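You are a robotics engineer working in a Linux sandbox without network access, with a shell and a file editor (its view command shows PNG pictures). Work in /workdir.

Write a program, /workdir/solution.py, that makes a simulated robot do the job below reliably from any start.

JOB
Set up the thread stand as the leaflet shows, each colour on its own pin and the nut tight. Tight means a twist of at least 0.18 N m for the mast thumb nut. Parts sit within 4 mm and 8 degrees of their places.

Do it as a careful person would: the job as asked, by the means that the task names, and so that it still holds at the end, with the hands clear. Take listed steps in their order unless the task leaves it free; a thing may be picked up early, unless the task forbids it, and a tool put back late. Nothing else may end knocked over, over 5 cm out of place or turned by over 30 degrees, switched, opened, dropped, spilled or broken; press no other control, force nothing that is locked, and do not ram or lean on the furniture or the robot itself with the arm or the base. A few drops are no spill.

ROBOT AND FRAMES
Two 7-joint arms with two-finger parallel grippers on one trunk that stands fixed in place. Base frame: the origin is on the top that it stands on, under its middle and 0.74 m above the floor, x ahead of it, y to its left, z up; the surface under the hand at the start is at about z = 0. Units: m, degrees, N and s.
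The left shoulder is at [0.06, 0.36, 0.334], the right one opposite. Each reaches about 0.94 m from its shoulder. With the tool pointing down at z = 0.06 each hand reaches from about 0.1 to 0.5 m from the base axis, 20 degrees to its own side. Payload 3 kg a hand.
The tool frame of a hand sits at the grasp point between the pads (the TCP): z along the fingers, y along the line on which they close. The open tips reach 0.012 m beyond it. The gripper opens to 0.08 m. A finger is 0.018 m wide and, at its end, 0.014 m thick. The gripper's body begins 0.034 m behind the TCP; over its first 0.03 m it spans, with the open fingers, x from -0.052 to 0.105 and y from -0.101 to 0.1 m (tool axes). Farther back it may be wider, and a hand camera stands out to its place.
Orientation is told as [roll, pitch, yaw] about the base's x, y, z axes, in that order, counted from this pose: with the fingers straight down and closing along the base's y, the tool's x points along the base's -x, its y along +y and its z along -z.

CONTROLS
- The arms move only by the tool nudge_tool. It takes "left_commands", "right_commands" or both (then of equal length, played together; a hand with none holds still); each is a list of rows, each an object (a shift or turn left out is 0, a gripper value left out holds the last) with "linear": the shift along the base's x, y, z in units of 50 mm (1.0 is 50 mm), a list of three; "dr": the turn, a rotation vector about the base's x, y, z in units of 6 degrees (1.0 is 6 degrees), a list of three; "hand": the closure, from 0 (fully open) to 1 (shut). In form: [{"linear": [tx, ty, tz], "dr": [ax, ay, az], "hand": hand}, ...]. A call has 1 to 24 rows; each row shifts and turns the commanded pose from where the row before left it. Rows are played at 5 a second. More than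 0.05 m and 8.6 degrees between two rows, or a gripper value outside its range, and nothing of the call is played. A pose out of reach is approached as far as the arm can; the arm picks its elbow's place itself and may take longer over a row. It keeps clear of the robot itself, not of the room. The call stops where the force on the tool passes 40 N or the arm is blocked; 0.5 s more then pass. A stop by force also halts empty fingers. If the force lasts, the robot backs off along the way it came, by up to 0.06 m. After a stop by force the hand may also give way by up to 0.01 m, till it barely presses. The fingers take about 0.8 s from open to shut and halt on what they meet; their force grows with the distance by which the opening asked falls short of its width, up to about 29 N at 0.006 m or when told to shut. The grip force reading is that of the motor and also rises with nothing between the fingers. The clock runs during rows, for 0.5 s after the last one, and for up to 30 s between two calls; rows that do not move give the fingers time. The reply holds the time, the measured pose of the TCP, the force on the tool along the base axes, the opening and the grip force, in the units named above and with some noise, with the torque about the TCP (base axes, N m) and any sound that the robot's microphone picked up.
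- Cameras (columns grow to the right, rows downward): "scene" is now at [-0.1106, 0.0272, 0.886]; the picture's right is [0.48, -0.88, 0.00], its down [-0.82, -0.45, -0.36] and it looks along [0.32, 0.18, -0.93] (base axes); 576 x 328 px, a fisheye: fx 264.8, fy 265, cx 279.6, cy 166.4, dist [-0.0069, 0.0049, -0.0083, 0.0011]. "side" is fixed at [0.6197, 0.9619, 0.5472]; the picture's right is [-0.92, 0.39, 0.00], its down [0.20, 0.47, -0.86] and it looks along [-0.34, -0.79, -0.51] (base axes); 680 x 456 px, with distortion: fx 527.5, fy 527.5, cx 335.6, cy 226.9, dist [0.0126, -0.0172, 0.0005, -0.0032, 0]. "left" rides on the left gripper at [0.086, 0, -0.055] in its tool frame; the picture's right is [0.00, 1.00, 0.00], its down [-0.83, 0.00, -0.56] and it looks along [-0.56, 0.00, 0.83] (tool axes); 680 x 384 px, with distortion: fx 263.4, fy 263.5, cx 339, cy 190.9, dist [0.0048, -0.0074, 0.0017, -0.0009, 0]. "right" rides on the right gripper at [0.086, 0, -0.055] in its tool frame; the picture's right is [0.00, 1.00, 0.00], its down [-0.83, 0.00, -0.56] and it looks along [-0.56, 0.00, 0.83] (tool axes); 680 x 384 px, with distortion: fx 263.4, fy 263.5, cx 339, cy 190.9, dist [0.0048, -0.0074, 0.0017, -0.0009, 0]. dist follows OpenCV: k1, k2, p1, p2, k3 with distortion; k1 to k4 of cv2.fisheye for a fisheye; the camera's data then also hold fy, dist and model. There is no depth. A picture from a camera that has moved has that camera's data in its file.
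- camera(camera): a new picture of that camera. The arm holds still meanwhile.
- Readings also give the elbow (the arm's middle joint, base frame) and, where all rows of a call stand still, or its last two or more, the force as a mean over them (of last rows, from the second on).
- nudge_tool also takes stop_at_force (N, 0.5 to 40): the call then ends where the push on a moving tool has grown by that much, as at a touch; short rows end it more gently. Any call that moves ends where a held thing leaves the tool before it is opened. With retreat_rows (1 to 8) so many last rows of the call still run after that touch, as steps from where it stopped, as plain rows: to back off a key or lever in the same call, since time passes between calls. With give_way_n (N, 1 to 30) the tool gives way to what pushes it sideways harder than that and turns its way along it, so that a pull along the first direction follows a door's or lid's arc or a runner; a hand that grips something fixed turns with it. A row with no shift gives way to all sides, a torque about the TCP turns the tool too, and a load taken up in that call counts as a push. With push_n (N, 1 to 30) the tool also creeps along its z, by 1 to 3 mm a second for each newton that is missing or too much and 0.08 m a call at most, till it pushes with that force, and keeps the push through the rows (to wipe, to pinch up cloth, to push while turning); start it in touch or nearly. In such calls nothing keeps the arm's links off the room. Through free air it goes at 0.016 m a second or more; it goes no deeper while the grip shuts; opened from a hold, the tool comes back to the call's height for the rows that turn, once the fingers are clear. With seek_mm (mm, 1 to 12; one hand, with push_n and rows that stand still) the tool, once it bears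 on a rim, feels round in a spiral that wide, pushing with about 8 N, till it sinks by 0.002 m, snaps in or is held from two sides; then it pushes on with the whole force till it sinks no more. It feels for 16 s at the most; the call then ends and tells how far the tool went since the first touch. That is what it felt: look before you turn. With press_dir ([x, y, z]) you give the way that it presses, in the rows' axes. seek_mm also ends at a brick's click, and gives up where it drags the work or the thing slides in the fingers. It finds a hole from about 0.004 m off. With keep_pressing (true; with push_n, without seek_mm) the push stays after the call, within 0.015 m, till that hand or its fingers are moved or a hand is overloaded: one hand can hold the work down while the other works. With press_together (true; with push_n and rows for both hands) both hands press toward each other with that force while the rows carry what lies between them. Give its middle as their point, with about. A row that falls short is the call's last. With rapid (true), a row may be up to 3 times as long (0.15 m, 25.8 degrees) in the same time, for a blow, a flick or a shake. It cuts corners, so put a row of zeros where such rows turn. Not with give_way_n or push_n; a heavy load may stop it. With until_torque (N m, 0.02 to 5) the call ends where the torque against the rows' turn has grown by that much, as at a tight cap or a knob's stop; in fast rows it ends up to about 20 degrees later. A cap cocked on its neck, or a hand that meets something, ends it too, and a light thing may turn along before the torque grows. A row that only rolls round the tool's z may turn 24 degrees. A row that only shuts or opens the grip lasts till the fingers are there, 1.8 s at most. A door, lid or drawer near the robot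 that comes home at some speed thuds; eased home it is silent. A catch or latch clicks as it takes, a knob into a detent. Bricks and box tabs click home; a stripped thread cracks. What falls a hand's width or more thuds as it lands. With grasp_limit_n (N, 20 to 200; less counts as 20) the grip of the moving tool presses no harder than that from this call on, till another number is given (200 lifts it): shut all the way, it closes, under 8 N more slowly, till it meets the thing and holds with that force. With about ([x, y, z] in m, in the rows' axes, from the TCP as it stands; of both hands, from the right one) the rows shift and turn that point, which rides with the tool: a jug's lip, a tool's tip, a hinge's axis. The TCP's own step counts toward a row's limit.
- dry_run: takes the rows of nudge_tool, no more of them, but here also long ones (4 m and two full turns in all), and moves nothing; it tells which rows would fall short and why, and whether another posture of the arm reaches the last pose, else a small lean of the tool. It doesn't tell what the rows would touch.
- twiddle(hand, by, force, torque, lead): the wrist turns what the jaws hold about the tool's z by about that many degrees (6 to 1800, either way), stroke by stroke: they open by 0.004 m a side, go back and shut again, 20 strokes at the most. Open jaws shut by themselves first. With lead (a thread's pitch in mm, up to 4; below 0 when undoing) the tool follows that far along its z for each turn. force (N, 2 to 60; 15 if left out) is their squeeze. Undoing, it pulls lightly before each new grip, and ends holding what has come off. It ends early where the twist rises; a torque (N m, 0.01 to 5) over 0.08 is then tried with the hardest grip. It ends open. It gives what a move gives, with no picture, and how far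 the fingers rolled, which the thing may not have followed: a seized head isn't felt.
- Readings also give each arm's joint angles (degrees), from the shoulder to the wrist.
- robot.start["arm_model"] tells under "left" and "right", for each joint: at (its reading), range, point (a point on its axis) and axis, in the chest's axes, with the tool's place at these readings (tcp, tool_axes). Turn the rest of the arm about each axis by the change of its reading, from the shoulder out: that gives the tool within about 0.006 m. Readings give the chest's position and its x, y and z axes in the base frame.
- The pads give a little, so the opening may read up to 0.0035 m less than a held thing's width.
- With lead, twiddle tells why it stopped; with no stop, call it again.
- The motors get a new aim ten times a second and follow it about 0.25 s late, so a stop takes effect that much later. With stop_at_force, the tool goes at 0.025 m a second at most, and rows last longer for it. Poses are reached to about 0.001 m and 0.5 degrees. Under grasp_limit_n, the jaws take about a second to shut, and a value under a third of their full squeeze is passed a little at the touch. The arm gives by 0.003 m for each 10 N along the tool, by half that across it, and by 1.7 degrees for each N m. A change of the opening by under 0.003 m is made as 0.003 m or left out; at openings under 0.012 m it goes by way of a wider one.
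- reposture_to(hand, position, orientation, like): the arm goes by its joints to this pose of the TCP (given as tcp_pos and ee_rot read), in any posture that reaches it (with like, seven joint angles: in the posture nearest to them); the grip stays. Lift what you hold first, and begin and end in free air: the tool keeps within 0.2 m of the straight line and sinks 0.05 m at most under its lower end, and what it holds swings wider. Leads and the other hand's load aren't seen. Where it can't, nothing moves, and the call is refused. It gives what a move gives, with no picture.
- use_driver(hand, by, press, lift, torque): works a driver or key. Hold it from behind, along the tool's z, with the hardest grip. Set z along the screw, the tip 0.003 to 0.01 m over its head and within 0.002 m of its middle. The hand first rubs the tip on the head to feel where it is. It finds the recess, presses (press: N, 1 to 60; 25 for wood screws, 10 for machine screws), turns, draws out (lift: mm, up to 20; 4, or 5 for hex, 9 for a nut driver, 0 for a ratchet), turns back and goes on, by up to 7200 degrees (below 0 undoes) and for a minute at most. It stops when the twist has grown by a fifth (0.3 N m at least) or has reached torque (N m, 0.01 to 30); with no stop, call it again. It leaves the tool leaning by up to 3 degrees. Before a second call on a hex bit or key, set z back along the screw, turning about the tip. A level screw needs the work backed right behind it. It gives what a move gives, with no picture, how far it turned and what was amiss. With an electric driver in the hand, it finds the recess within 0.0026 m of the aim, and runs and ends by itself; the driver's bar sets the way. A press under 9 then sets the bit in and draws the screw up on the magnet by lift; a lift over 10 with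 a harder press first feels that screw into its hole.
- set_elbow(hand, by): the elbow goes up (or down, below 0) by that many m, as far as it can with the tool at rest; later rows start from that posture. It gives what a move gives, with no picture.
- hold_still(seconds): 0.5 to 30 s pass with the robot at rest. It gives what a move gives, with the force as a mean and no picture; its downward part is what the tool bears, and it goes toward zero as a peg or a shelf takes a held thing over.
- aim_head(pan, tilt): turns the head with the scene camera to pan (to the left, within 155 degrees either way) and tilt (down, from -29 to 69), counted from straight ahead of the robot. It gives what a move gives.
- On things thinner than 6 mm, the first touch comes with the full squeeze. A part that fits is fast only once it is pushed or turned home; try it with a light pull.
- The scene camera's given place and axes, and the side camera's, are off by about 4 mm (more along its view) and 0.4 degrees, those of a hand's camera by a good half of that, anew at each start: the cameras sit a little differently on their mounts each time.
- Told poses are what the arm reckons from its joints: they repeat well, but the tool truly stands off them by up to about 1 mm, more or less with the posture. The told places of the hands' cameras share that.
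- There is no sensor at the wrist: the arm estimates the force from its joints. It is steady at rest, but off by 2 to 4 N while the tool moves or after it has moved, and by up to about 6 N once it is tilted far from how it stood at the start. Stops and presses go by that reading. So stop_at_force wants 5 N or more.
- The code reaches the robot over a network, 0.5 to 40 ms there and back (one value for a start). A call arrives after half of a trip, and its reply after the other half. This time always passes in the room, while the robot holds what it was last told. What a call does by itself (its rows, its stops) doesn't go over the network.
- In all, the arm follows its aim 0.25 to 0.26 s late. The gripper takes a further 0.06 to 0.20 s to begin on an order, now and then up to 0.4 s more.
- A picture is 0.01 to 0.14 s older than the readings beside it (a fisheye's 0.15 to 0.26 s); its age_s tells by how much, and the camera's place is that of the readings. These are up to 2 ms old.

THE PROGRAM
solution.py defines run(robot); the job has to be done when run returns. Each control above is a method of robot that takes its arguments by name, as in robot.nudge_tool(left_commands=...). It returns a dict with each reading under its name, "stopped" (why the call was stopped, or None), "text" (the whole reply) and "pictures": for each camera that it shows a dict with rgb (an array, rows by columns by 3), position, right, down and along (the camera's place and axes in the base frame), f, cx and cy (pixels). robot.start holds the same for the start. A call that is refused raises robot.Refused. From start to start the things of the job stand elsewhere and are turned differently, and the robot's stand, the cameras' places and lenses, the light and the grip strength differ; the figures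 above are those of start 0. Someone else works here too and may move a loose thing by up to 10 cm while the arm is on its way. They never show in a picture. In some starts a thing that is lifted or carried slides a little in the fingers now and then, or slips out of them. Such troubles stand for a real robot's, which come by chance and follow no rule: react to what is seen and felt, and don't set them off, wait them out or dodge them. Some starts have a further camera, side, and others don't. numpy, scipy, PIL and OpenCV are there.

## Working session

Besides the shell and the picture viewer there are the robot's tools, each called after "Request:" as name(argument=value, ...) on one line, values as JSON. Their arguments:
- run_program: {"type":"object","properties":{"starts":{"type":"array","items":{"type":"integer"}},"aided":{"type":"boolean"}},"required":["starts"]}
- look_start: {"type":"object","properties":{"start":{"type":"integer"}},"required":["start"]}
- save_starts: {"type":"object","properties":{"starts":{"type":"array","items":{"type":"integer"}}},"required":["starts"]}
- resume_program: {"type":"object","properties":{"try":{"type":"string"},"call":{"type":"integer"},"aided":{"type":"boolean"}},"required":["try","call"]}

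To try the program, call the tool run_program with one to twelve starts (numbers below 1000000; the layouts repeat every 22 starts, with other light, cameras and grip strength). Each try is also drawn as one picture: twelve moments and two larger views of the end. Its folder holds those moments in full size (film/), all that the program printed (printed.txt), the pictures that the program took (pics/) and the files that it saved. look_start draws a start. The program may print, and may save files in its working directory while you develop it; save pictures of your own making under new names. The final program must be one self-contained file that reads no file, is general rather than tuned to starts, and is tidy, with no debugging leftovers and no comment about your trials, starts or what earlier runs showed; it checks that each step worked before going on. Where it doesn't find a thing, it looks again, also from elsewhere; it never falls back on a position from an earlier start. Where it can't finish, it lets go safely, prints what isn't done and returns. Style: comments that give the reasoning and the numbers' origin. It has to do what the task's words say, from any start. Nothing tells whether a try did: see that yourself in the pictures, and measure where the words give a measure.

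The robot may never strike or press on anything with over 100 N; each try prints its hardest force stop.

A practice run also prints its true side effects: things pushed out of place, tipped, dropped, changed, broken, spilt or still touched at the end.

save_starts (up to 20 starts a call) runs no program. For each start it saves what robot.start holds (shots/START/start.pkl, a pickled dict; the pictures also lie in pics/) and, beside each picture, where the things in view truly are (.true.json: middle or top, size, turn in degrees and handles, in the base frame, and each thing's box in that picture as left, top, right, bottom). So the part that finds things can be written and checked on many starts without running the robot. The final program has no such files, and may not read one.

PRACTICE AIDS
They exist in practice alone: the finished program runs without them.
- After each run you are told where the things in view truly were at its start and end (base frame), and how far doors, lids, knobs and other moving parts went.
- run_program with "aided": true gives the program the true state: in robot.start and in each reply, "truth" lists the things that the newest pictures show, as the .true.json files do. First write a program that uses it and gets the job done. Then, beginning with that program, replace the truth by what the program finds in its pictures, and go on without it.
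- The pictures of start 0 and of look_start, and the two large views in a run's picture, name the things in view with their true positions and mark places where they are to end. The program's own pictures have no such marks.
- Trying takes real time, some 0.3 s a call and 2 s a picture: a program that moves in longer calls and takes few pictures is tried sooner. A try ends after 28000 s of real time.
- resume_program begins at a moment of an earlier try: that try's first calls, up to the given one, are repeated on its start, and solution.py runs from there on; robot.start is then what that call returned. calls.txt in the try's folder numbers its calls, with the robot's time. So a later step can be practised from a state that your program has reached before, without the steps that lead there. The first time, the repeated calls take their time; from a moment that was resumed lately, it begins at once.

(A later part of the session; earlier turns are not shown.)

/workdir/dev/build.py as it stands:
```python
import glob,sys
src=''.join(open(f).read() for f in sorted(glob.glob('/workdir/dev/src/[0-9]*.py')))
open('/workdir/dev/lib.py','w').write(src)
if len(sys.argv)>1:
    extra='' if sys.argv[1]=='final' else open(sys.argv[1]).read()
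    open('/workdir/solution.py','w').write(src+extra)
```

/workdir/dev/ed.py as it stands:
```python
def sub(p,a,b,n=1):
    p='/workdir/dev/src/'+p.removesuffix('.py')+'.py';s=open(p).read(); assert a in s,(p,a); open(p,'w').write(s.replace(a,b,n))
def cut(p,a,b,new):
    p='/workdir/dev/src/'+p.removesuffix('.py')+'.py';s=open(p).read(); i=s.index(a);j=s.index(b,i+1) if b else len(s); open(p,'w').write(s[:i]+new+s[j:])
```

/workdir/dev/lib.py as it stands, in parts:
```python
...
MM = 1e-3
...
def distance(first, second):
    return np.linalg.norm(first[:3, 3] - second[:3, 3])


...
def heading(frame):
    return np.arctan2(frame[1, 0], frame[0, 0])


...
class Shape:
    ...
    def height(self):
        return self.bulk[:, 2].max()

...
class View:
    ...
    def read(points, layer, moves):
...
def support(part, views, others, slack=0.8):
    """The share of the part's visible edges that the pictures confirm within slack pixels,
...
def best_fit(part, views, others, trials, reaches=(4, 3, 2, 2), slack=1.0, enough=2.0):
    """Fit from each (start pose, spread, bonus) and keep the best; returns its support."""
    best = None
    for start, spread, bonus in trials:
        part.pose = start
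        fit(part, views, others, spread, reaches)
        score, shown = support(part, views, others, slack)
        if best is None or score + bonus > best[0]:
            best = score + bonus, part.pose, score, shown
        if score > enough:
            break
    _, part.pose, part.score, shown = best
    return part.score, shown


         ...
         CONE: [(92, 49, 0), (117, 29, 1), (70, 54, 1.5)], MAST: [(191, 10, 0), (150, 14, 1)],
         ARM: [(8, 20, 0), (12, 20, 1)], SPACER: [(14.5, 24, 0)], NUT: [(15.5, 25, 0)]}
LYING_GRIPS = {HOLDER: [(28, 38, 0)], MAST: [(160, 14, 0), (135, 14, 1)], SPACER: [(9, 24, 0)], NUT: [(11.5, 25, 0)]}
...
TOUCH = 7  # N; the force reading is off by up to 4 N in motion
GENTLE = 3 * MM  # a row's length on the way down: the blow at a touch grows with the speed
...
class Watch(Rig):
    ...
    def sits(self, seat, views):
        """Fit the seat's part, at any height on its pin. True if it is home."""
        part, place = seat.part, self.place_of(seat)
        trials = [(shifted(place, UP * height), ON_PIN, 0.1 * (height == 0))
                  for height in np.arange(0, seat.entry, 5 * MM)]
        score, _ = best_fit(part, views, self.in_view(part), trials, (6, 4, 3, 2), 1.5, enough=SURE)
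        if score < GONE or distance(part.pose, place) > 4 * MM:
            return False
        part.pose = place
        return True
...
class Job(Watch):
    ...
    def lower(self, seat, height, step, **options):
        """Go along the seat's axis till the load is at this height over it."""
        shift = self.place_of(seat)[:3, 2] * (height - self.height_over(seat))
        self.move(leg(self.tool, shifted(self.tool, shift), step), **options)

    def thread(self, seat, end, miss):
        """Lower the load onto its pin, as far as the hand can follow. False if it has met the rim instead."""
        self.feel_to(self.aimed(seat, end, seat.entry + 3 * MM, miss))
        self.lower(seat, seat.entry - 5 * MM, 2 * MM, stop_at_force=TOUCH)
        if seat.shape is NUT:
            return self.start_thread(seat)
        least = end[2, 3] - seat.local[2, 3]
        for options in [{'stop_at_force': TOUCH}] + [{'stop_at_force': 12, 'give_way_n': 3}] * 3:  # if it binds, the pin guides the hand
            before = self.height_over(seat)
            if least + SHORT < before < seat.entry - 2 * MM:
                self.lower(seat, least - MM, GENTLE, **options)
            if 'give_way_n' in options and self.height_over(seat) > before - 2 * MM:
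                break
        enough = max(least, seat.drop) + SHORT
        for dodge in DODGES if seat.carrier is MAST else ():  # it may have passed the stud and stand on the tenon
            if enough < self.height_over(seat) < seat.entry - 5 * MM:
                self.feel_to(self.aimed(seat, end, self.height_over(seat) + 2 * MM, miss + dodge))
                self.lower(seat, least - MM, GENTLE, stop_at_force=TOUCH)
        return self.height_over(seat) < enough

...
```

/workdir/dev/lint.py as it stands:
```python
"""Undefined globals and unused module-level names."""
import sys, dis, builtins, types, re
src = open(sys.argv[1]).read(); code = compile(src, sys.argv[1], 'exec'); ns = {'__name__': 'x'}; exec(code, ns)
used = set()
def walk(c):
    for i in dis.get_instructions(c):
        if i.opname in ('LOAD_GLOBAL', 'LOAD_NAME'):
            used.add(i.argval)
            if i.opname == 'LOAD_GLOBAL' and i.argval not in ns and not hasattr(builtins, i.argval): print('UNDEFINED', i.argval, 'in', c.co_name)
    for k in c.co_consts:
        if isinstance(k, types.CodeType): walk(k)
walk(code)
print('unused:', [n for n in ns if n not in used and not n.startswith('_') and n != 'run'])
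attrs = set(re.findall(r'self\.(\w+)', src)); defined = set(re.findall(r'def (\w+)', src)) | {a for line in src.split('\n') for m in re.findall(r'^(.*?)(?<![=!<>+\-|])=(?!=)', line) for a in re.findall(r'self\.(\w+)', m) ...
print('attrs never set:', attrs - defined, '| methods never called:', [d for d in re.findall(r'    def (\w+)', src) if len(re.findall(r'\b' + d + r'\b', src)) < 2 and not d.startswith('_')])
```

```bash
cd /workdir/dev; python3 - <<'EOF'
from ed import *
sub('4_search','''    """Fit from each (start pose, spread, bonus) and keep the best; returns its support."""
    best = None
    for start, spread, bonus in trials:
''','''    """Fit from each (start pose, spread, bonus) and keep the best; returns its support. A middling
    fit may have caught a neighbouring edge, so it is enough only after more starts have been tried."""
    best = None
    for index, (start, spread, bonus) in enumerate(trials):
''')
sub('4_search','''        if score > enough:
            break
    _, part''','''        if best[2] > max(enough, 0.92 - 0.025 * index):
            break
    _, part''')
sub('9a_watch','''        """Fit the seat's part, at any height on its pin. True if it is home."""''',
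 '''        """Fit the seat's part, at any height on its pin. True if it is home: within the job's 4 mm,
        or well within them by a single picture, which can't tell a shift from a change of height."""''')
sub('9a_watch','distance(part.pose, place) > 4 * MM:','distance(part.pose, place) > (4 if len(views) > 1 else 2.5) * MM:')
sub('9b_job','self.lower(seat, least - MM, GENTLE, **options)','self.lower(seat, least + MM, GENTLE, **options)')
sub('9b_job','self.lower(seat, least - MM, GENTLE, stop_at_force=TOUCH)','self.lower(seat, least + MM, GENTLE, stop_at_force=TOUCH)')
sub('7_grips','ARM: [(8, 20, 0), (12, 20, 1)]','ARM: [(8, 20, 0), (12, 20, 3.5)]')
EOF
python3 build.py && python3 lint.py lib.py; grep -n "heading" src/*.py; cat src/6_room.py | head -120
```

```text
unused: ['heading']
attrs never set: set() | methods never called: []
src/1_geom.py:85:def heading(frame):
# ----------------------------------------------------------------- workplace

FAR = 3.0
TABLE_TOP = box([-FAR, -FAR, -1], [FAR, FAR, 0])
# Until the mast has been found, all of this space counts as taken: up to the mast's top on the
# table, the leaflet and the wall behind it, the shelf and lamp overhead, and the racking on the right.
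UNSEEN = np.array([box([0.2, -FAR, 0], [FAR, FAR, 0.23]), box([0, -FAR, 0], [FAR, FAR, 0.13]),
                   box([0.6, -FAR, 0], [FAR, FAR, 0.26]), box([0.7, -FAR, 0], [FAR, FAR, FAR]),
                   box([0.275, -FAR, 0.71], [FAR, FAR, FAR]), box([0.275, 0.44, 0.645], [FAR, FAR, FAR]),
                   box([0.3, -FAR, 0.672], [FAR, FAR, FAR]), box([-FAR, -FAR, 0], [0.37, -0.66, FAR])])
# The workplace's furniture, measured from the foot of the mast's rest, which is built into it.
BOARD = (-0.275, 0.033, -0.078, 0.17)
FURNITURE = np.array([
    box([-0.121, -0.30, 0], [0.18, -0.099, 0.082]),  # the bin of cloths, with its round corner
    box([-0.141, -0.30, 0], [0, -0.119, 0.082]),
    frustum(0.021, 0, 0.021, 0.082, (-0.121, -0.119)),
    box([-0.284, -0.305, 0], [-0.14, -0.147, 0.029]),  # the dish with the pressing cloth
    placed(box([-0.003, 0.08, -0.1], [0.3, 0.53, 0.325]), pose([0.06, 0, 0], about_y(30 * DEG))),  # the leaflet
    box([0.25, -FAR, 0], [FAR, FAR, FAR]),  # the wall
    box([-0.13, -0.18, 0.672], [-0.04, 0.79, FAR]),  # the lamp under the shelf
    box([-0.16, -FAR, 0.71], [FAR, FAR, FAR]),  # the shelf, and the brackets at its ends
    box([-0.16, 0.90, 0.645], [FAR, 0.95, FAR]), box([-0.16, -0.65, 0.645], [FAR, -0.60, FAR])])
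LIGHT = slice(0, 4)  # of these, the bin and the dish stand loose
# The cloths heap over the rims of bin and dish. They are soft, but they blind a camera.
CLOTHS = np.array([box([-0.13, -0.29, 0], [0.17, -0.11, 0.16]), box([-0.275, -0.29, 0], [-0.15, -0.122, 0.05])])

# Anything loose may have been moved since it was last seen, so the hands cross above all of it.
LOOSE_TOP = BOARD_TOP + CONE.height
LOOSE = box([-FAR, -FAR, -1], [FAR, FAR, LOOSE_TOP])
SNUG, ROOMY = 2.5 * MM, 20 * MM  # the least room for the hand: going straight up or down, and across
# About how near the controller lets the balls come: to their own arm's trunk, to the other arm's
# trunk, to the rest of that arm, and to the robot's body.
MARGINS = (32 * MM, 10 * MM, 35 * MM, 28 * MM)
WRIST_BERTH = 0.25  # and it keeps a wrist's centre this far from the other shoulder's


def room_left(points, solids, radii=0.0, most=0.05):
    """For each set of points (n, m, 3), its distance from the solids, up to the most that matters."""
    result = np.full(len(points), most)
    for index, cloud in enumerate(points):
        middle = (cloud.min(axis=0) + cloud.max(axis=0)) / 2
        size = np.sqrt(((cloud - middle) ** 2).sum(axis=1).max()) + np.max(radii) + most
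        near = solids[plane_distances(middle[None], solids)[0].max(axis=1) < size]
        if len(near):
            planes = near.swapaxes(0, 1).reshape(-1, 4).astype(np.float32)
            gaps = (planes[:, :3] @ cloud.T.astype(np.float32) + planes[:, 3:]).reshape(SIDES + 2, len(near), -1)
            result[index] = min(most, (gaps.max(axis=0).min(axis=0) - radii).min())
    return result


def ball_gaps(balls, radii, others, other_radii):
    apart = np.linalg.norm(balls[:, :, None] - others[:, None], axis=-1)
    return (apart - radii[:, None] - other_radii).min(axis=(1, 2))


class World:
    """What stands where, and what room that leaves the arms."""

    def __init__(self, start):
        chest = pose(start['chest position'], np.array(start['chest axes']).T)
        self.arms = {hand: Arm(start['arm_model'][hand], chest) for hand in HANDS}
        self.parts, self.rest, self.screens, self.lost = [], None, [], {}
        self.fixtures, self.floors, self.cloths = NO_SOLIDS, TABLE_TOP[None], NO_SOLIDS
        self.margins, self.brush = np.array(MARGINS), 0.0
        # The robot's still parts: the post of its head, which leans back, and the arms' feet.
        post = pose([-0.03, 0, 0.05], about_y(-9 * DEG))
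        self.body = [frustum(0.05, 0, 0.05, 0.09, (-0.03, 0)), placed(frustum(0.025, 0, 0.025, 0.95), post),
                     box([-0.16, -0.07, 0.03], [-0.03, 0.07, 0.09]), box([-0.25, -0.08, 0.82], [-0.06, 0.08, 1])]
        for arm in self.arms.values():
            foot = pose([*arm.shoulder[:2], 0])
            self.body += [placed(frustum(0.078, 0, 0.06, 0.14), foot),
                          placed(box([-0.155, -0.095, 0], [-0.02, 0.095, 0.07]), foot)]
        self.body = np.array(self.body)

    def furnish(self, mast):
        foot = pose([*mast.pose[:2, 3], 0])
        self.rest = Part(RACK, shifted(foot, UP * BOARD_TOP))
        self.screens = [self.rest, Part(BIN, shifted(foot, [0.02, -0.2, 0]))]
        racking = box([-FAR, -FAR, 0], [foot[0, 3] - 0.12, min(-0.66, foot[1, 3] - 0.30), FAR])
        self.fixtures = np.r_[placed(FURNITURE, foot), self.rest.solids(), [racking]]
        board = box([BOARD[0], BOARD[2], -1], [BOARD[1], BOARD[3], BOARD_TOP])
        self.floors, self.cloths = np.array([TABLE_TOP, placed(board, foot)]), placed(CLOTHS, foot)

    def forget(self, part):
        self.parts.remove(part)
        self.lost[part.shape] = part

    def obstacles(self, without=None):
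        solids = np.r_[self.fixtures if self.rest else UNSEEN, solids_of([part for part in self.parts if part is not without])]
        mast = self.lost.get(MAST)
        if mast and mast.pose[2, 3] < 0.06 and tilt(mast.pose) < 20 * DEG:  # it may still stand thereabouts
            solids = np.r_[solids, [frustum(0.1, 0, 0.1, mast.pose[2, 3] + MAST.height, mast.pose[:2, 3])]]
        solids[LIGHT, :, 3] += self.brush * (abs(solids[LIGHT, :, 2]) < 0.5)
        return solids

    def levels(self, point, reach=0.015):
        """The heights on which a loose part may rest, within reach of a point."""
        spots = np.r_[Shape.corners(reach, reach, 4 * MM, point[:2]), [[*point[:2], 4 * MM]]]
        plate = solids_of([part for part in self.parts if part.shape is BASE])
        on_plate, on_board, levels = inside(spots, plate), inside(spots, self.floors[1:]), set()
        if on_plate.any():
            tops = [part.pose[2, 3] + part.shape.height for part in self.parts
                    if part.shape is not MAST and part.pose[2, 3] > 0.012 and inside(part.pose[None, :3, 3] * [1, 1, 0], plate)]
            levels |= {PLATE_TOP * MM} | {np.mean([top for top in tops if abs(top - other) < 5 * MM]) - SAG for other in tops}
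        if on_board.any():
            levels.add(BOARD_TOP)
        if not (on_plate | on_board).all():  # the left board isn't mapped; it begins beyond the base
            levels |= {0} if self.rest and point[1] < self.rest.pose[1, 3] + 0.36 else {0, BOARD_TOP, SLAT_TOP}
        return np.array(sorted(levels)) + SAG

    def self_room(self, hand, postures, idle):
        """The room to spare to each part of the robot; idle is the other arm's posture."""
        balls, others = self.arms[hand].balls(postures), self.arms[other_hand(hand)].balls(idle[None])
        off_shoulder = np.linalg.norm(balls[:, WRIST_CENTRE] - self.arms[other_hand(hand)].shoulder, axis=1) - WRIST_BERTH
        return np.array([ball_gaps(balls[:, WRIST], RADII[WRIST], balls[:, TRUNK], RADII[TRUNK]),
                         np.minimum(ball_gaps(balls[:, MOVING], RADII[MOVING], others[:, TRUNK], RADII[TRUNK]), off_shoulder),
                         ball_gaps(balls[:, MOVING], RADII[MOVING], others[:, TRUNK.stop:], RADII[TRUNK.stop:]),
                         room_left(balls[:, LINKS.start:], self.body, RADII[LINKS.start:], 0.08)]) - self.margins[:, None]

    def shun(self, hand, postures, idle):
```

```bash
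cd /workdir/dev; sed -n 80,92p src/1_geom.py; grep -ln "heading" *.py | head -20; cat build.py
```

```text
def tilt(frame):
    return angle_between(frame[:3, 2], UP)


def heading(frame):
    return np.arctan2(frame[1, 0], frame[0, 0])


def unit(vectors):
    return vectors / (np.linalg.norm(vectors, axis=-1, keepdims=True) + 1e-12)


dbg.py
lib.py
tools.py
import glob,sys
src=''.join(open(f).read() for f in sorted(glob.glob('/workdir/dev/src/[0-9]*.py')))
open('/workdir/dev/lib.py','w').write(src)
if len(sys.argv)>1:
    extra='' if sys.argv[1]=='final' else open(sys.argv[1]).read()
    open('/workdir/solution.py','w').write(src+extra)
```

```bash
cd /workdir/dev; python3 - <<'EOF'
from ed import *
sub('1_geom','''def heading(frame):
    return np.arctan2(frame[1, 0], frame[0, 0])


''','')
h='def heading(frame): return np.arctan2(frame[1, 0], frame[0, 0])\n'
s=open('dbg.py').read().replace('_J = []\n','_J = []\n'+h,1); open('dbg.py','w').write(s)
s=open('tools.py').read(); open('tools.py','w').write(s+'\n'+h)
EOF
python3 build.py dbg.py && python3 lint.py lib.py
```

```text
unused: []
attrs never set: set() | methods never called: []
```

Request:
run_program(starts=[164,168,169,170,171,172,173,174,175,176])

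```text
start 164: the program ran to its end; ended at 1562 s after 768 calls; force stops 0; side effects: none; picture: runs/039_start164/film.png
truly, at the start (base frame, m): thread stand base middle [0.267, -0.055, 0.045], turned 180.0 degrees; cone pad middle [0.253, -0.212, 0.013], turned -90.0 degrees; cone holder middle [0.42, -0.21, 0.033], turned -90.0 degrees; overlock cone middle [0.378, 0.104, 0.067], turned 142.0 degrees; cone pad middle [0.217, -0.298, 0.013], turned 128.0 degrees; cone holder middle [0.415, -0.29, 0.033], turned -90.0 degrees; overlock cone middle [0.257, 0.24, 0.067], turned -156.0 degrees; cone pad middle [0.253, -0.388, 0.013], turned -90.0 degrees; cone holder middle [0.398, -0.375, 0.033], turned -117.0 degrees; overlock cone middle [0.089, 0.167, 0.059], turned 68.0 degrees; cone pad middle [0.337, -0.254, 0.013], turned -40.0 degrees; cone holder middle [0.485, -0.26, 0.033], turned -90.0 degrees; overlock cone middle [0.482, 0.201, 0.067], turned 22.0 degrees; square mast middle [0.483, -0.345, 0.118], turned -90.0 degrees; thread guide arm middle [0.32, 0.31, 0.018], turned 0.0 degrees; thread guide arm middle [0.32, 0.36, 0.018], turned 0.0 degrees
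truly, at the end (base frame, m): thread stand base middle [0.267, -0.055, 0.045], turned 180.0 degrees; cone pad middle [0.325, 0.003, 0.019], turned -70.0 degrees; cone holder middle [0.326, 0.003, 0.049], turned -60.0 degrees; overlock cone middle [0.325, -0.113, 0.083], turned 121.0 degrees; cone pad middle [0.325, -0.113, 0.019], turned 105.0 degrees; cone holder middle [0.21, 0.003, 0.049], turned -40.0 degrees; overlock cone middle [0.208, -0.113, 0.083], turned 65.0 degrees; cone pad middle [0.209, -0.113, 0.019], turned -14.0 degrees; cone holder middle [0.208, -0.113, 0.049], turned -168.0 degrees; overlock cone middle [0.324, 0.004, 0.083], turned -72.0 degrees; cone pad middle [0.209, 0.003, 0.019], turned 14.0 degrees; cone holder middle [0.325, -0.113, 0.049], turned -61.0 degrees; overlock cone middle [0.21, 0.003, 0.083], turned 22.0 degrees; square mast middle [0.267, -0.055, 0.124], turned -44.0 degrees; thread guide arm middle [0.267, -0.055, 0.193], turned 44.0 degrees; thread guide arm middle [0.267, -0.055, 0.217], turned -47.0 degrees
[ 116.8   70 c91 p28] survey 18 parts
[1230.0  191 c618 p123] The nut has met the rim of its seat.
[1246.6  191 c627 p124] The nut has met the rim of its seat.
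[1263.1  192 c636 p125] The nut has met the rim of its seat.
[1279.9  192 c645 p126] The nut has met the rim of its seat.
[1302.1  194 c660 p129] The nut has met the rim of its seat.
[1321.8  196 c672 p131] The nut has met the rim of its seat.
[1347.2  198 c690 p135] The nut has met the rim of its seat.
[1348.6  198 c691 p135] Once more: the nut does not go on.
[1383.3  200 c713 p140] The nut has met the rim of its seat.
[1561.9  201 c731 p142] The thread stand is set up, and its nut is tight.
[1561.9  201 c731 p142] END

start 168: the program ran to its end; ended at 1477 s after 709 calls; force stops 0; side effects: none; picture: runs/039_start168/film.png
truly, at the start (base frame, m): thread stand base middle [0.376, -0.155, 0.045], turned -91.0 degrees; cone pad middle [0.253, -0.312, 0.013], turned -90.0 degrees; cone holder middle [0.471, -0.311, 0.033], turned 78.0 degrees; overlock cone middle [0.391, 0.009, 0.067], turned -156.0 degrees; cone pad middle [0.282, -0.416, 0.013], turned 65.0 degrees; cone holder middle [0.415, -0.39, 0.033], turned -90.0 degrees; overlock cone middle [0.24, 0.143, 0.067], turned 150.0 degrees; cone pad middle [0.146, -0.515, 0.005], turned -138.0 degrees; cone holder middle [0.41, -0.458, 0.033], turned -165.0 degrees; overlock cone middle [0.169, 0.016, 0.059], turned 89.0 degrees; cone pad middle [0.34, -0.312, 0.013], turned -90.0 degrees; cone holder middle [0.485, -0.392, 0.033], turned 138.0 degrees; overlock cone middle [0.435, 0.121, 0.067], turned -6.0 degrees; square mast middle [0.483, -0.445, 0.118], turned -90.0 degrees; thread guide arm middle [0.32, 0.21, 0.018], turned 0.0 degrees; thread guide arm middle [0.32, 0.26, 0.018], turned 0.0 degrees
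truly, at the end (base frame, m): thread stand base middle [0.376, -0.155, 0.045], turned -91.0 degrees; cone pad middle [0.435, -0.098, 0.019], turned -161.0 degrees; cone holder middle [0.317, -0.212, 0.049], turned 37.0 degrees; overlock cone middle [0.435, -0.098, 0.083], turned -118.0 degrees; cone pad middle [0.317, -0.212, 0.019], turned 101.0 degrees; cone holder middle [0.319, -0.096, 0.049], turned -111.0 degrees; overlock cone middle [0.433, -0.214, 0.083], turned 172.0 degrees; cone pad middle [0.433, -0.214, 0.019], turned 10.0 degrees; cone holder middle [0.435, -0.098, 0.049], turned -116.0 degrees; overlock cone middle [0.318, -0.096, 0.083], turned 98.0 degrees; cone pad middle [0.319, -0.096, 0.019], turned -53.0 degrees; cone holder middle [0.433, -0.214, 0.049], turned 158.0 degrees; overlock cone middle [0.316, -0.212, 0.083], turned -112.0 degrees; square mast middle [0.376, -0.155, 0.124], turned -45.0 degrees; thread guide arm middle [0.376, -0.155, 0.193], turned -47.0 degrees; thread guide arm middle [0.376, -0.155, 0.217], turned 43.0 degrees
[ 131.4   60 c96 p28] survey 18 parts
[ 836.9  174 c413 p88] Once more: the cone has slipped out of the fingers.
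[1171.5  202 c585 p122] Once more: a nut is not where it was.
[1476.7  210 c671 p136] The thread stand is set up, and its nut is tight.
[1476.7  210 c671 p136] END

start 169: the program ran to its end; ended at 1472 s after 688 calls; force stops 0; side effects: none; picture: runs/039_start169/film.png
truly, at the start (base frame, m): thread stand base middle [0.355, 0.15, 0.045], turned -90.0 degrees; cone pad middle [0.151, -0.012, 0.005], turned -124.0 degrees; cone holder middle [0.42, -0.01, 0.033], turned -90.0 degrees; overlock cone middle [0.408, 0.31, 0.067], turned 153.0 degrees; cone pad middle [0.253, -0.1, 0.013], turned -90.0 degrees; cone holder middle [0.397, -0.115, 0.033], turned 11.0 degrees; overlock cone middle [0.231, 0.424, 0.067], turned -79.0 degrees; cone pad middle [0.146, -0.162, 0.005], turned -136.0 degrees; cone holder middle [0.415, -0.185, 0.033], turned -90.0 degrees; overlock cone middle [0.304, 0.324, 0.067], turned 93.0 degrees; cone pad middle [0.34, -0.012, 0.013], turned -90.0 degrees; cone holder middle [0.498, -0.048, 0.033], turned 16.0 degrees; overlock cone middle [0.424, 0.423, 0.067], turned -85.0 degrees; square mast middle [0.483, -0.145, 0.118], turned -90.0 degrees; thread guide arm middle [0.32, 0.51, 0.018], turned 0.0 degrees; thread guide arm middle [0.32, 0.56, 0.018], turned 0.0 degrees
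truly, at the end (base frame, m): thread stand base middle [0.355, 0.15, 0.045], turned -90.0 degrees; cone pad middle [0.296, 0.092, 0.019], turned -138.0 degrees; cone holder middle [0.414, 0.092, 0.049], turned -8.0 degrees; overlock cone middle [0.412, 0.209, 0.083], turned 113.0 degrees; cone pad middle [0.413, 0.208, 0.019], turned -59.0 degrees; cone holder middle [0.297, 0.208, 0.049], turned 41.0 degrees; overlock cone middle [0.413, 0.092, 0.083], turned 180.0 degrees; cone pad middle [0.413, 0.092, 0.019], turned -103.0 degrees; cone holder middle [0.413, 0.208, 0.049], turned -40.0 degrees; overlock cone middle [0.298, 0.209, 0.083], turned -88.0 degrees; cone pad middle [0.297, 0.208, 0.019], turned -72.0 degrees; cone holder middle [0.296, 0.092, 0.049], turned 56.0 degrees; overlock cone middle [0.296, 0.092, 0.083], turned 155.0 degrees; square mast middle [0.355, 0.15, 0.124], turned -45.0 degrees; thread guide arm middle [0.355, 0.15, 0.217], turned 45.0 degrees; thread guide arm middle [0.355, 0.15, 0.193], turned -45.0 degrees
[ 125.7   55 c98 p28] survey 18 parts
[ 494.5  105 c254 p55] Once more: the holder has slipped out of the fingers.
[ 731.6  126 c366 p75] The holder for khaki has met the rim of its seat.
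[1472.2  184 c651 p126] The thread stand is set up, and its nut is tight.
[1472.2  184 c651 p126] END

start 170: the program ran to its end; ended at 1425 s after 668 calls; force stops 0; side effects: none; picture: runs/039_start170/film.png
truly, at the start (base frame, m): thread stand base middle [0.355, -0.15, 0.045], turned -90.0 degrees; cone pad middle [0.253, -0.312, 0.013], turned -90.0 degrees; cone holder middle [0.42, -0.31, 0.033], turned -90.0 degrees; overlock cone middle [0.42, 0.018, 0.067], turned 124.0 degrees; cone pad middle [0.253, -0.4, 0.013], turned -90.0 degrees; cone holder middle [0.386, -0.418, 0.033], turned -111.0 degrees; overlock cone middle [0.28, 0.099, 0.067], turned -1.0 degrees; cone pad middle [0.169, -0.501, 0.005], turned 64.0 degrees; cone holder middle [0.478, -0.505, 0.033], turned -166.0 degrees; overlock cone middle [0.107, 0.021, 0.059], turned -81.0 degrees; cone pad middle [0.335, -0.304, 0.013], turned -49.0 degrees; cone holder middle [0.49, -0.371, 0.033], turned 157.0 degrees; overlock cone middle [0.449, 0.135, 0.067], turned -61.0 degrees; square mast middle [0.483, -0.445, 0.118], turned -90.0 degrees; thread guide arm middle [0.32, 0.21, 0.018], turned 0.0 degrees; thread guide arm middle [0.32, 0.26, 0.018], turned 0.0 degrees
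truly, at the end (base frame, m): thread stand base middle [0.355, -0.15, 0.045], turned -90.0 degrees; cone pad middle [0.413, -0.092, 0.019], turned -121.0 degrees; cone holder middle [0.297, -0.093, 0.049], turned -49.0 degrees; overlock cone middle [0.413, -0.092, 0.083], turned -177.0 degrees; cone pad middle [0.297, -0.208, 0.019], turned -49.0 degrees; cone holder middle [0.413, -0.091, 0.049], turned -45.0 degrees; overlock cone middle [0.413, -0.208, 0.083], turned -62.0 degrees; cone pad middle [0.413, -0.207, 0.019], turned 148.0 degrees; cone holder middle [0.412, -0.208, 0.049], turned -107.0 degrees; overlock cone middle [0.296, -0.091, 0.083], turned 60.0 degrees; cone pad middle [0.297, -0.092, 0.019], turned 16.0 degrees; cone holder middle [0.298, -0.208, 0.049], turned 37.0 degrees; overlock cone middle [0.296, -0.207, 0.083], turned -172.0 degrees; square mast middle [0.355, -0.15, 0.124], turned -45.0 degrees; thread guide arm middle [0.355, -0.15, 0.193], turned -45.0 degrees; thread guide arm middle [0.355, -0.15, 0.217], turned 46.0 degrees
[ 129.9   73 c97 p28] survey 18 parts
[ 539.2  140 c266 p60] Once more: a holder is not where it was.
[1112.3  195 c553 p113] Once more: the seat of the upper guide arm has moved.
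[1424.5  203 c630 p126] The thread stand is set up, and its nut is tight.
[1424.5  203 c630 p126] END

start 171: the program ran to its end; ended at 1518 s after 698 calls; force stops 0; side effects: none; picture: runs/039_start171/film.png
truly, at the start (base frame, m): thread stand base middle [0.347, 0.051, 0.045], turned -86.0 degrees; cone pad middle [0.253, -0.112, 0.013], turned -90.0 degrees; cone holder middle [0.42, -0.11, 0.033], turned -90.0 degrees; overlock cone middle [0.36, 0.234, 0.067], turned -90.0 degrees; cone pad middle [0.291, -0.255, 0.013], turned 9.0 degrees; cone holder middle [0.375, -0.203, 0.033], turned 169.0 degrees; overlock cone middle [0.245, 0.345, 0.067], turned -6.0 degrees; cone pad middle [0.166, -0.248, 0.005], turned -168.0 degrees; cone holder middle [0.415, -0.285, 0.033], turned -90.0 degrees; overlock cone middle [0.234, 0.237, 0.067], turned 146.0 degrees; cone pad middle [0.34, -0.112, 0.013], turned -90.0 degrees; cone holder middle [0.485, -0.16, 0.033], turned -90.0 degrees; overlock cone middle [0.405, 0.323, 0.067], turned 3.0 degrees; square mast middle [0.483, -0.245, 0.118], turned -90.0 degrees; thread guide arm middle [0.323, 0.421, 0.018], turned 0.0 degrees; thread guide arm middle [0.323, 0.471, 0.018], turned 0.0 degrees
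truly, at the end (base frame, m): thread stand base middle [0.347, 0.051, 0.045], turned -86.0 degrees; cone pad middle [0.293, -0.01, 0.019], turned -76.0 degrees; cone holder middle [0.293, -0.01, 0.049], turned -66.0 degrees; overlock cone middle [0.4, 0.112, 0.083], turned -106.0 degrees; cone pad middle [0.401, 0.113, 0.019], turned 55.0 degrees; cone holder middle [0.286, 0.105, 0.049], turned -157.0 degrees; overlock cone middle [0.409, -0.003, 0.083], turned -72.0 degrees; cone pad middle [0.408, -0.003, 0.019], turned -82.0 degrees; cone holder middle [0.409, -0.003, 0.049], turned -36.0 degrees; overlock cone middle [0.284, 0.105, 0.083], turned 69.0 degrees; cone pad middle [0.285, 0.105, 0.019], turned -69.0 degrees; cone holder middle [0.401, 0.113, 0.049], turned -57.0 degrees; overlock cone middle [0.292, -0.011, 0.083], turned -123.0 degrees; square mast middle [0.347, 0.051, 0.124], turned -40.0 degrees; thread guide arm middle [0.346, 0.051, 0.217], turned -130.0 degrees; thread guide arm middle [0.346, 0.051, 0.193], turned -40.0 degrees
[ 128.3   52 c93 p28] survey 18 parts
[1167.0  186 c568 p115] Once more: things have changed round a nut.
[1182.0  190 c576 p116] Once more: things have changed round a nut.
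[1518.4  207 c656 p128] The thread stand is set up, and its nut is tight.
[1518.4  207 c656 p128] END

start 172: the program ran to its end; ended at 1443 s after 691 calls; force stops 0; side effects: none; picture: runs/039_start172/film.png
truly, at the start (base frame, m): thread stand base middle [0.29, -0.046, 0.045], turned -92.0 degrees; cone pad middle [0.108, -0.205, 0.005], turned 56.0 degrees; cone holder middle [0.358, -0.2, 0.033], turned 5.0 degrees; overlock cone middle [0.391, 0.139, 0.067], turned 166.0 degrees; cone pad middle [0.209, -0.217, 0.013], turned -70.0 degrees; cone holder middle [0.377, -0.294, 0.033], turned -30.0 degrees; overlock cone middle [0.108, 0.222, 0.059], turned 152.0 degrees; cone pad middle [0.185, -0.384, 0.013], turned -144.0 degrees; cone holder middle [0.332, -0.398, 0.033], turned 33.0 degrees; overlock cone middle [0.087, 0.118, 0.059], turned -94.0 degrees; cone pad middle [0.29, -0.212, 0.013], turned -90.0 degrees; cone holder middle [0.44, -0.4, 0.033], turned 126.0 degrees; overlock cone middle [0.322, 0.245, 0.067], turned 173.0 degrees; square mast middle [0.433, -0.345, 0.118], turned -90.0 degrees; thread guide arm middle [0.27, 0.31, 0.018], turned 0.0 degrees; thread guide arm middle [0.27, 0.36, 0.018], turned 0.0 degrees
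truly, at the end (base frame, m): thread stand base middle [0.29, -0.046, 0.045], turned -92.0 degrees; cone pad middle [0.351, 0.01, 0.019], turned 94.0 degrees; cone holder middle [0.234, 0.015, 0.049], turned 63.0 degrees; overlock cone middle [0.35, 0.009, 0.083], turned 125.0 degrees; cone pad middle [0.23, -0.101, 0.019], turned -53.0 degrees; cone holder middle [0.23, -0.101, 0.049], turned -43.0 degrees; overlock cone middle [0.345, -0.106, 0.083], turned -161.0 degrees; cone pad middle [0.345, -0.106, 0.019], turned -175.0 degrees; cone holder middle [0.35, 0.009, 0.049], turned -180.0 degrees; overlock cone middle [0.235, 0.015, 0.083], turned -38.0 degrees; cone pad middle [0.236, 0.014, 0.019], turned -85.0 degrees; cone holder middle [0.345, -0.106, 0.049], turned -147.0 degrees; overlock cone middle [0.229, -0.101, 0.083], turned 121.0 degrees; square mast middle [0.29, -0.046, 0.124], turned -48.0 degrees; thread guide arm middle [0.291, -0.046, 0.193], turned -48.0 degrees; thread guide arm middle [0.29, -0.046, 0.217], turned -138.0 degrees
[ 113.1   64 c95 p28] survey 18 parts
[ 618.8  139 c315 p64] Once more: reposture_to was refused: it found no way there; nothing moved.
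[1443.2  203 c655 p125] The thread stand is set up, and its nut is tight.
[1443.2  203 c655 p125] END

start 173: the program ran to its end; ended at 1481 s after 725 calls; force stops 0; side effects: none; picture: runs/039_start173/film.png
truly, at the start (base frame, m): thread stand base middle [0.355, 0.0, 0.045], turned -90.0 degrees; cone pad middle [0.253, -0.162, 0.013], turned -90.0 degrees; cone holder middle [0.42, -0.16, 0.033], turned -90.0 degrees; overlock cone middle [0.391, 0.155, 0.067], turned 32.0 degrees; cone pad middle [0.214, -0.239, 0.013], turned -167.0 degrees; cone holder middle [0.391, -0.241, 0.033], turned -87.0 degrees; overlock cone middle [0.263, 0.268, 0.067], turned -90.0 degrees; cone pad middle [0.225, -0.366, 0.013], turned -104.0 degrees; cone holder middle [0.439, -0.348, 0.033], turned -61.0 degrees; overlock cone middle [0.134, 0.191, 0.059], turned 117.0 degrees; cone pad middle [0.34, -0.162, 0.013], turned -90.0 degrees; cone holder middle [0.496, -0.2, 0.033], turned -38.0 degrees; overlock cone middle [0.439, 0.294, 0.067], turned -34.0 degrees; square mast middle [0.483, -0.295, 0.118], turned -90.0 degrees; thread guide arm middle [0.32, 0.36, 0.018], turned 0.0 degrees; thread guide arm middle [0.32, 0.41, 0.018], turned 0.0 degrees
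truly, at the end (base frame, m): thread stand base middle [0.355, 0.0, 0.045], turned -90.0 degrees; cone pad middle [0.297, -0.057, 0.019], turned -80.0 degrees; cone holder middle [0.297, -0.057, 0.049], turned -71.0 degrees; overlock cone middle [0.412, 0.058, 0.083], turned 22.0 degrees; cone pad middle [0.412, 0.058, 0.019], turned 128.0 degrees; cone holder middle [0.297, 0.059, 0.049], turned -47.0 degrees; overlock cone middle [0.413, -0.057, 0.083], turned -130.0 degrees; cone pad middle [0.413, -0.058, 0.019], turned -150.0 degrees; cone holder middle [0.413, -0.057, 0.049], turned -60.0 degrees; overlock cone middle [0.297, 0.058, 0.083], turned 35.0 degrees; cone pad middle [0.297, 0.057, 0.019], turned -60.0 degrees; cone holder middle [0.413, 0.059, 0.049], turned -37.0 degrees; overlock cone middle [0.297, -0.059, 0.083], turned -154.0 degrees; square mast middle [0.355, 0.0, 0.124], turned -46.0 degrees; thread guide arm middle [0.355, 0.0, 0.217], turned 44.0 degrees; thread guide arm middle [0.355, 0.0, 0.193], turned -46.0 degrees
[ 116.7   52 c94 p28] survey 18 parts
[ 883.6  166 c437 p89] Once more: the cone has slipped out of the fingers.
[ 934.2  171 c466 p94] Once more: the cone has slipped out of the fingers.
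[1247.0  184 c635 p125] The nut has met the rim of its seat.
[1269.8  185 c650 p128] The nut has met the rim of its seat.
[1287.2  185 c659 p129] The nut has met the rim of its seat.
[1305.2  186 c668 p130] The nut has met the rim of its seat.
[1481.0  187 c689 p133] The thread stand is set up, and its nut is tight.
[1481.0  187 c689 p133] END

start 174: the program ran to its end; ended at 1371 s after 646 calls; force stops 0; side effects: none; picture: runs/039_start174/film.png
truly, at the start (base frame, m): thread stand base middle [0.343, 0.148, 0.045], turned -91.0 degrees; cone pad middle [0.217, -0.014, 0.013], turned 45.0 degrees; cone holder middle [0.376, -0.015, 0.033], turned -179.0 degrees; overlock cone middle [0.456, 0.373, 0.067], turned 150.0 degrees; cone pad middle [0.253, -0.1, 0.013], turned -90.0 degrees; cone holder middle [0.424, -0.074, 0.033], turned 1.0 degrees; overlock cone middle [0.232, 0.422, 0.067], turned 163.0 degrees; cone pad middle [0.137, -0.227, 0.005], turned -42.0 degrees; cone holder middle [0.437, -0.2, 0.033], turned 7.0 degrees; overlock cone middle [0.258, 0.336, 0.067], turned -95.0 degrees; cone pad middle [0.343, -0.177, 0.013], turned 178.0 degrees; cone holder middle [0.485, -0.06, 0.033], turned -90.0 degrees; overlock cone middle [0.354, 0.44, 0.067], turned -64.0 degrees; square mast middle [0.483, -0.145, 0.118], turned -90.0 degrees; thread guide arm middle [0.33, 0.519, 0.018], turned -5.0 degrees; thread guide arm middle [0.334, 0.569, 0.018], turned -5.0 degrees
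truly, at the end (base frame, m): thread stand base middle [0.343, 0.148, 0.045], turned -91.0 degrees; cone pad middle [0.286, 0.207, 0.019], turned 44.0 degrees; cone holder middle [0.286, 0.208, 0.049], turned -160.0 degrees; overlock cone middle [0.402, 0.205, 0.083], turned 99.0 degrees; cone pad middle [0.401, 0.205, 0.019], turned -82.0 degrees; cone holder middle [0.402, 0.206, 0.049], turned 20.0 degrees; overlock cone middle [0.4, 0.088, 0.083], turned 63.0 degrees; cone pad middle [0.401, 0.089, 0.019], turned -114.0 degrees; cone holder middle [0.4, 0.09, 0.049], turned 47.0 degrees; overlock cone middle [0.286, 0.208, 0.083], turned 112.0 degrees; cone pad middle [0.283, 0.091, 0.019], turned -156.0 degrees; cone holder middle [0.284, 0.092, 0.049], turned -51.0 degrees; overlock cone middle [0.283, 0.091, 0.083], turned -155.0 degrees; square mast middle [0.343, 0.148, 0.124], turned -47.0 degrees; thread guide arm middle [0.343, 0.148, 0.217], turned 43.0 degrees; thread guide arm middle [0.343, 0.148, 0.193], turned -47.0 degrees
[ 133.2   74 c98 p28] survey 18 parts
[1180.4  190 c593 p117] The nut has met the rim of its seat.
[1371.2  190 c612 p119] The thread stand is set up, and its nut is tight.
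[1371.2  190 c612 p119] END

start 175: the program ran to its end; ended at 1553 s after 696 calls; force stops 0; side effects: none; picture: runs/039_start175/film.png
truly, at the start (base frame, m): thread stand base middle [0.355, -0.045, 0.045], turned -89.0 degrees; cone pad middle [0.253, -0.212, 0.013], turned -90.0 degrees; cone holder middle [0.465, -0.229, 0.033], turned 170.0 degrees; overlock cone middle [0.376, 0.118, 0.067], turned -1.0 degrees; cone pad middle [0.256, -0.288, 0.013], turned -92.0 degrees; cone holder middle [0.415, -0.29, 0.033], turned -90.0 degrees; overlock cone middle [0.263, 0.218, 0.067], turned -90.0 degrees; cone pad middle [0.202, -0.379, 0.011], turned -80.0 degrees; cone holder middle [0.473, -0.393, 0.033], turned 172.0 degrees; overlock cone middle [0.117, 0.19, 0.059], turned -140.0 degrees; cone pad middle [0.34, -0.212, 0.013], turned -90.0 degrees; cone holder middle [0.302, -0.437, 0.03], turned -178.0 degrees; overlock cone middle [0.426, 0.208, 0.067], turned -180.0 degrees; square mast middle [0.483, -0.345, 0.118], turned -90.0 degrees; thread guide arm middle [0.32, 0.31, 0.018], turned 0.0 degrees; thread guide arm middle [0.32, 0.36, 0.018], turned 0.0 degrees
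truly, at the end (base frame, m): thread stand base middle [0.355, -0.045, 0.045], turned -89.0 degrees; cone pad middle [0.298, -0.104, 0.019], turned -78.0 degrees; cone holder middle [0.299, -0.104, 0.049], turned -158.0 degrees; overlock cone middle [0.412, 0.014, 0.083], turned -11.0 degrees; cone pad middle [0.412, 0.015, 0.019], turned -13.0 degrees; cone holder middle [0.295, 0.012, 0.049], turned -79.0 degrees; overlock cone middle [0.415, -0.102, 0.083], turned -69.0 degrees; cone pad middle [0.415, -0.102, 0.019], turned -118.0 degrees; cone holder middle [0.415, -0.102, 0.049], turned -146.0 degrees; overlock cone middle [0.297, 0.01, 0.083], turned -10.0 degrees; cone pad middle [0.296, 0.011, 0.019], turned -37.0 degrees; cone holder middle [0.412, 0.015, 0.049], turned 73.0 degrees; overlock cone middle [0.297, -0.104, 0.083], turned 61.0 degrees; square mast middle [0.355, -0.045, 0.124], turned -46.0 degrees; thread guide arm middle [0.355, -0.045, 0.193], turned -48.0 degrees; thread guide arm middle [0.355, -0.045, 0.217], turned 42.0 degrees
[ 121.0   62 c92 p28] survey 18 parts
[ 551.3  127 c270 p60] Once more: reposture_to was refused: it found no way there; nothing moved.
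[ 551.3  127 c271 p60] Once more: reposture_to was refused: it found no way there; nothing moved.
[ 551.3  127 c272 p60] Once more: reposture_to was refused: it found no way there; nothing moved.
[ 551.3  127 c273 p60] Elsewhere: reposture_to was refused: it found no way there; nothing moved.
[ 551.3  127 c274 p60] Elsewhere: reposture_to was refused: it found no way there; nothing moved.
[ 551.3  128 c275 p60] Elsewhere: reposture_to was refused: it found no way there; nothing moved.
[ 843.3  164 c414 p84] Once more: things have changed round a cone.
[1135.5  240 c543 p108] Once more: things have changed round a spacer.
[1552.9  252 c656 p129] The thread stand is set up, and its nut is tight.
[1552.9  252 c656 p129] END

start 176: the program ran to its end; ended at 905 s after 484 calls; force stops 0; side effects: none; picture: runs/039_start176/film.png
truly, at the start (base frame, m): thread stand base middle [0.348, 0.154, 0.045], turned -88.0 degrees; cone pad middle [0.229, -0.007, 0.013], turned 28.0 degrees; cone holder middle [0.42, -0.01, 0.033], turned -90.0 degrees; overlock cone middle [0.345, 0.332, 0.067], turned -94.0 degrees; cone pad middle [0.253, -0.1, 0.013], turned -90.0 degrees; cone holder middle [0.415, -0.09, 0.033], turned -90.0 degrees; overlock cone middle [0.296, 0.424, 0.067], turned 9.0 degrees; cone pad middle [0.138, -0.19, 0.005], turned -128.0 degrees; cone holder middle [0.466, -0.197, 0.033], turned -143.0 degrees; overlock cone middle [0.252, 0.338, 0.067], turned -94.0 degrees; cone pad middle [0.34, -0.012, 0.013], turned -90.0 degrees; cone holder middle [0.485, -0.06, 0.033], turned -90.0 degrees; overlock cone middle [0.402, 0.424, 0.067], turned -72.0 degrees; square mast middle [0.483, -0.145, 0.118], turned -90.0 degrees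; thread guide arm middle [0.321, 0.522, 0.018], turned -4.0 degrees; thread guide arm middle [0.324, 0.572, 0.018], turned -4.0 degrees
truly, at the end (base frame, m): thread stand base middle [0.348, 0.154, 0.045], turned -88.0 degrees; cone pad middle [0.291, 0.094, 0.019], turned 32.0 degrees; cone holder middle [0.291, 0.094, 0.049], turned -69.0 degrees; overlock cone middle [0.345, 0.332, 0.067], turned -94.0 degrees; cone pad middle [0.404, 0.213, 0.019], turned -88.0 degrees; cone holder middle [0.288, 0.211, 0.049], turned -118.0 degrees; overlock cone middle [0.296, 0.424, 0.067], turned 9.0 degrees; cone pad middle [0.408, 0.097, 0.019], turned -65.0 degrees; cone holder middle [0.407, 0.097, 0.049], turned -109.0 degrees; overlock cone middle [0.252, 0.338, 0.067], turned -94.0 degrees; cone pad middle [0.288, 0.21, 0.019], turned -68.0 degrees; cone holder middle [0.404, 0.214, 0.049], turned -68.0 degrees; overlock cone middle [0.402, 0.424, 0.067], turned -72.0 degrees; square mast middle [0.473, 0.096, 0.011], turned -89.0 degrees; thread guide arm middle [0.321, 0.522, 0.018], turned -4.0 degrees; thread guide arm middle [0.324, 0.572, 0.018], turned -4.0 degrees
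[ 141.6   61 c100 p28] survey 18 parts
[ 499.3  116 c251 p55] Once more: things have changed round a holder.
[ 658.1  123 c330 p68] Once more: the base is not where it was.
[ 785.7  162 c410 p91] Once more: the mast has slipped out of the fingers.
[ 800.9  177 c421 p94] Once more: no way is found to take a mast.
[ 838.9  190 c438 p97] Once more: no way is found to take a mast.
[ 864.6  201 c450 p100] Once more: no way is found to take a mast.
[ 889.9  212 c462 p103] Stopping: no way is found to take a mast.
[ 904.8  212 c465 p103] Not done: mast, black cone, white cone, green cone, khaki cone, lower guide arm, spacer, upper guide arm, nut, tightening the nut.
[ 904.8  212 c465 p103] END
```

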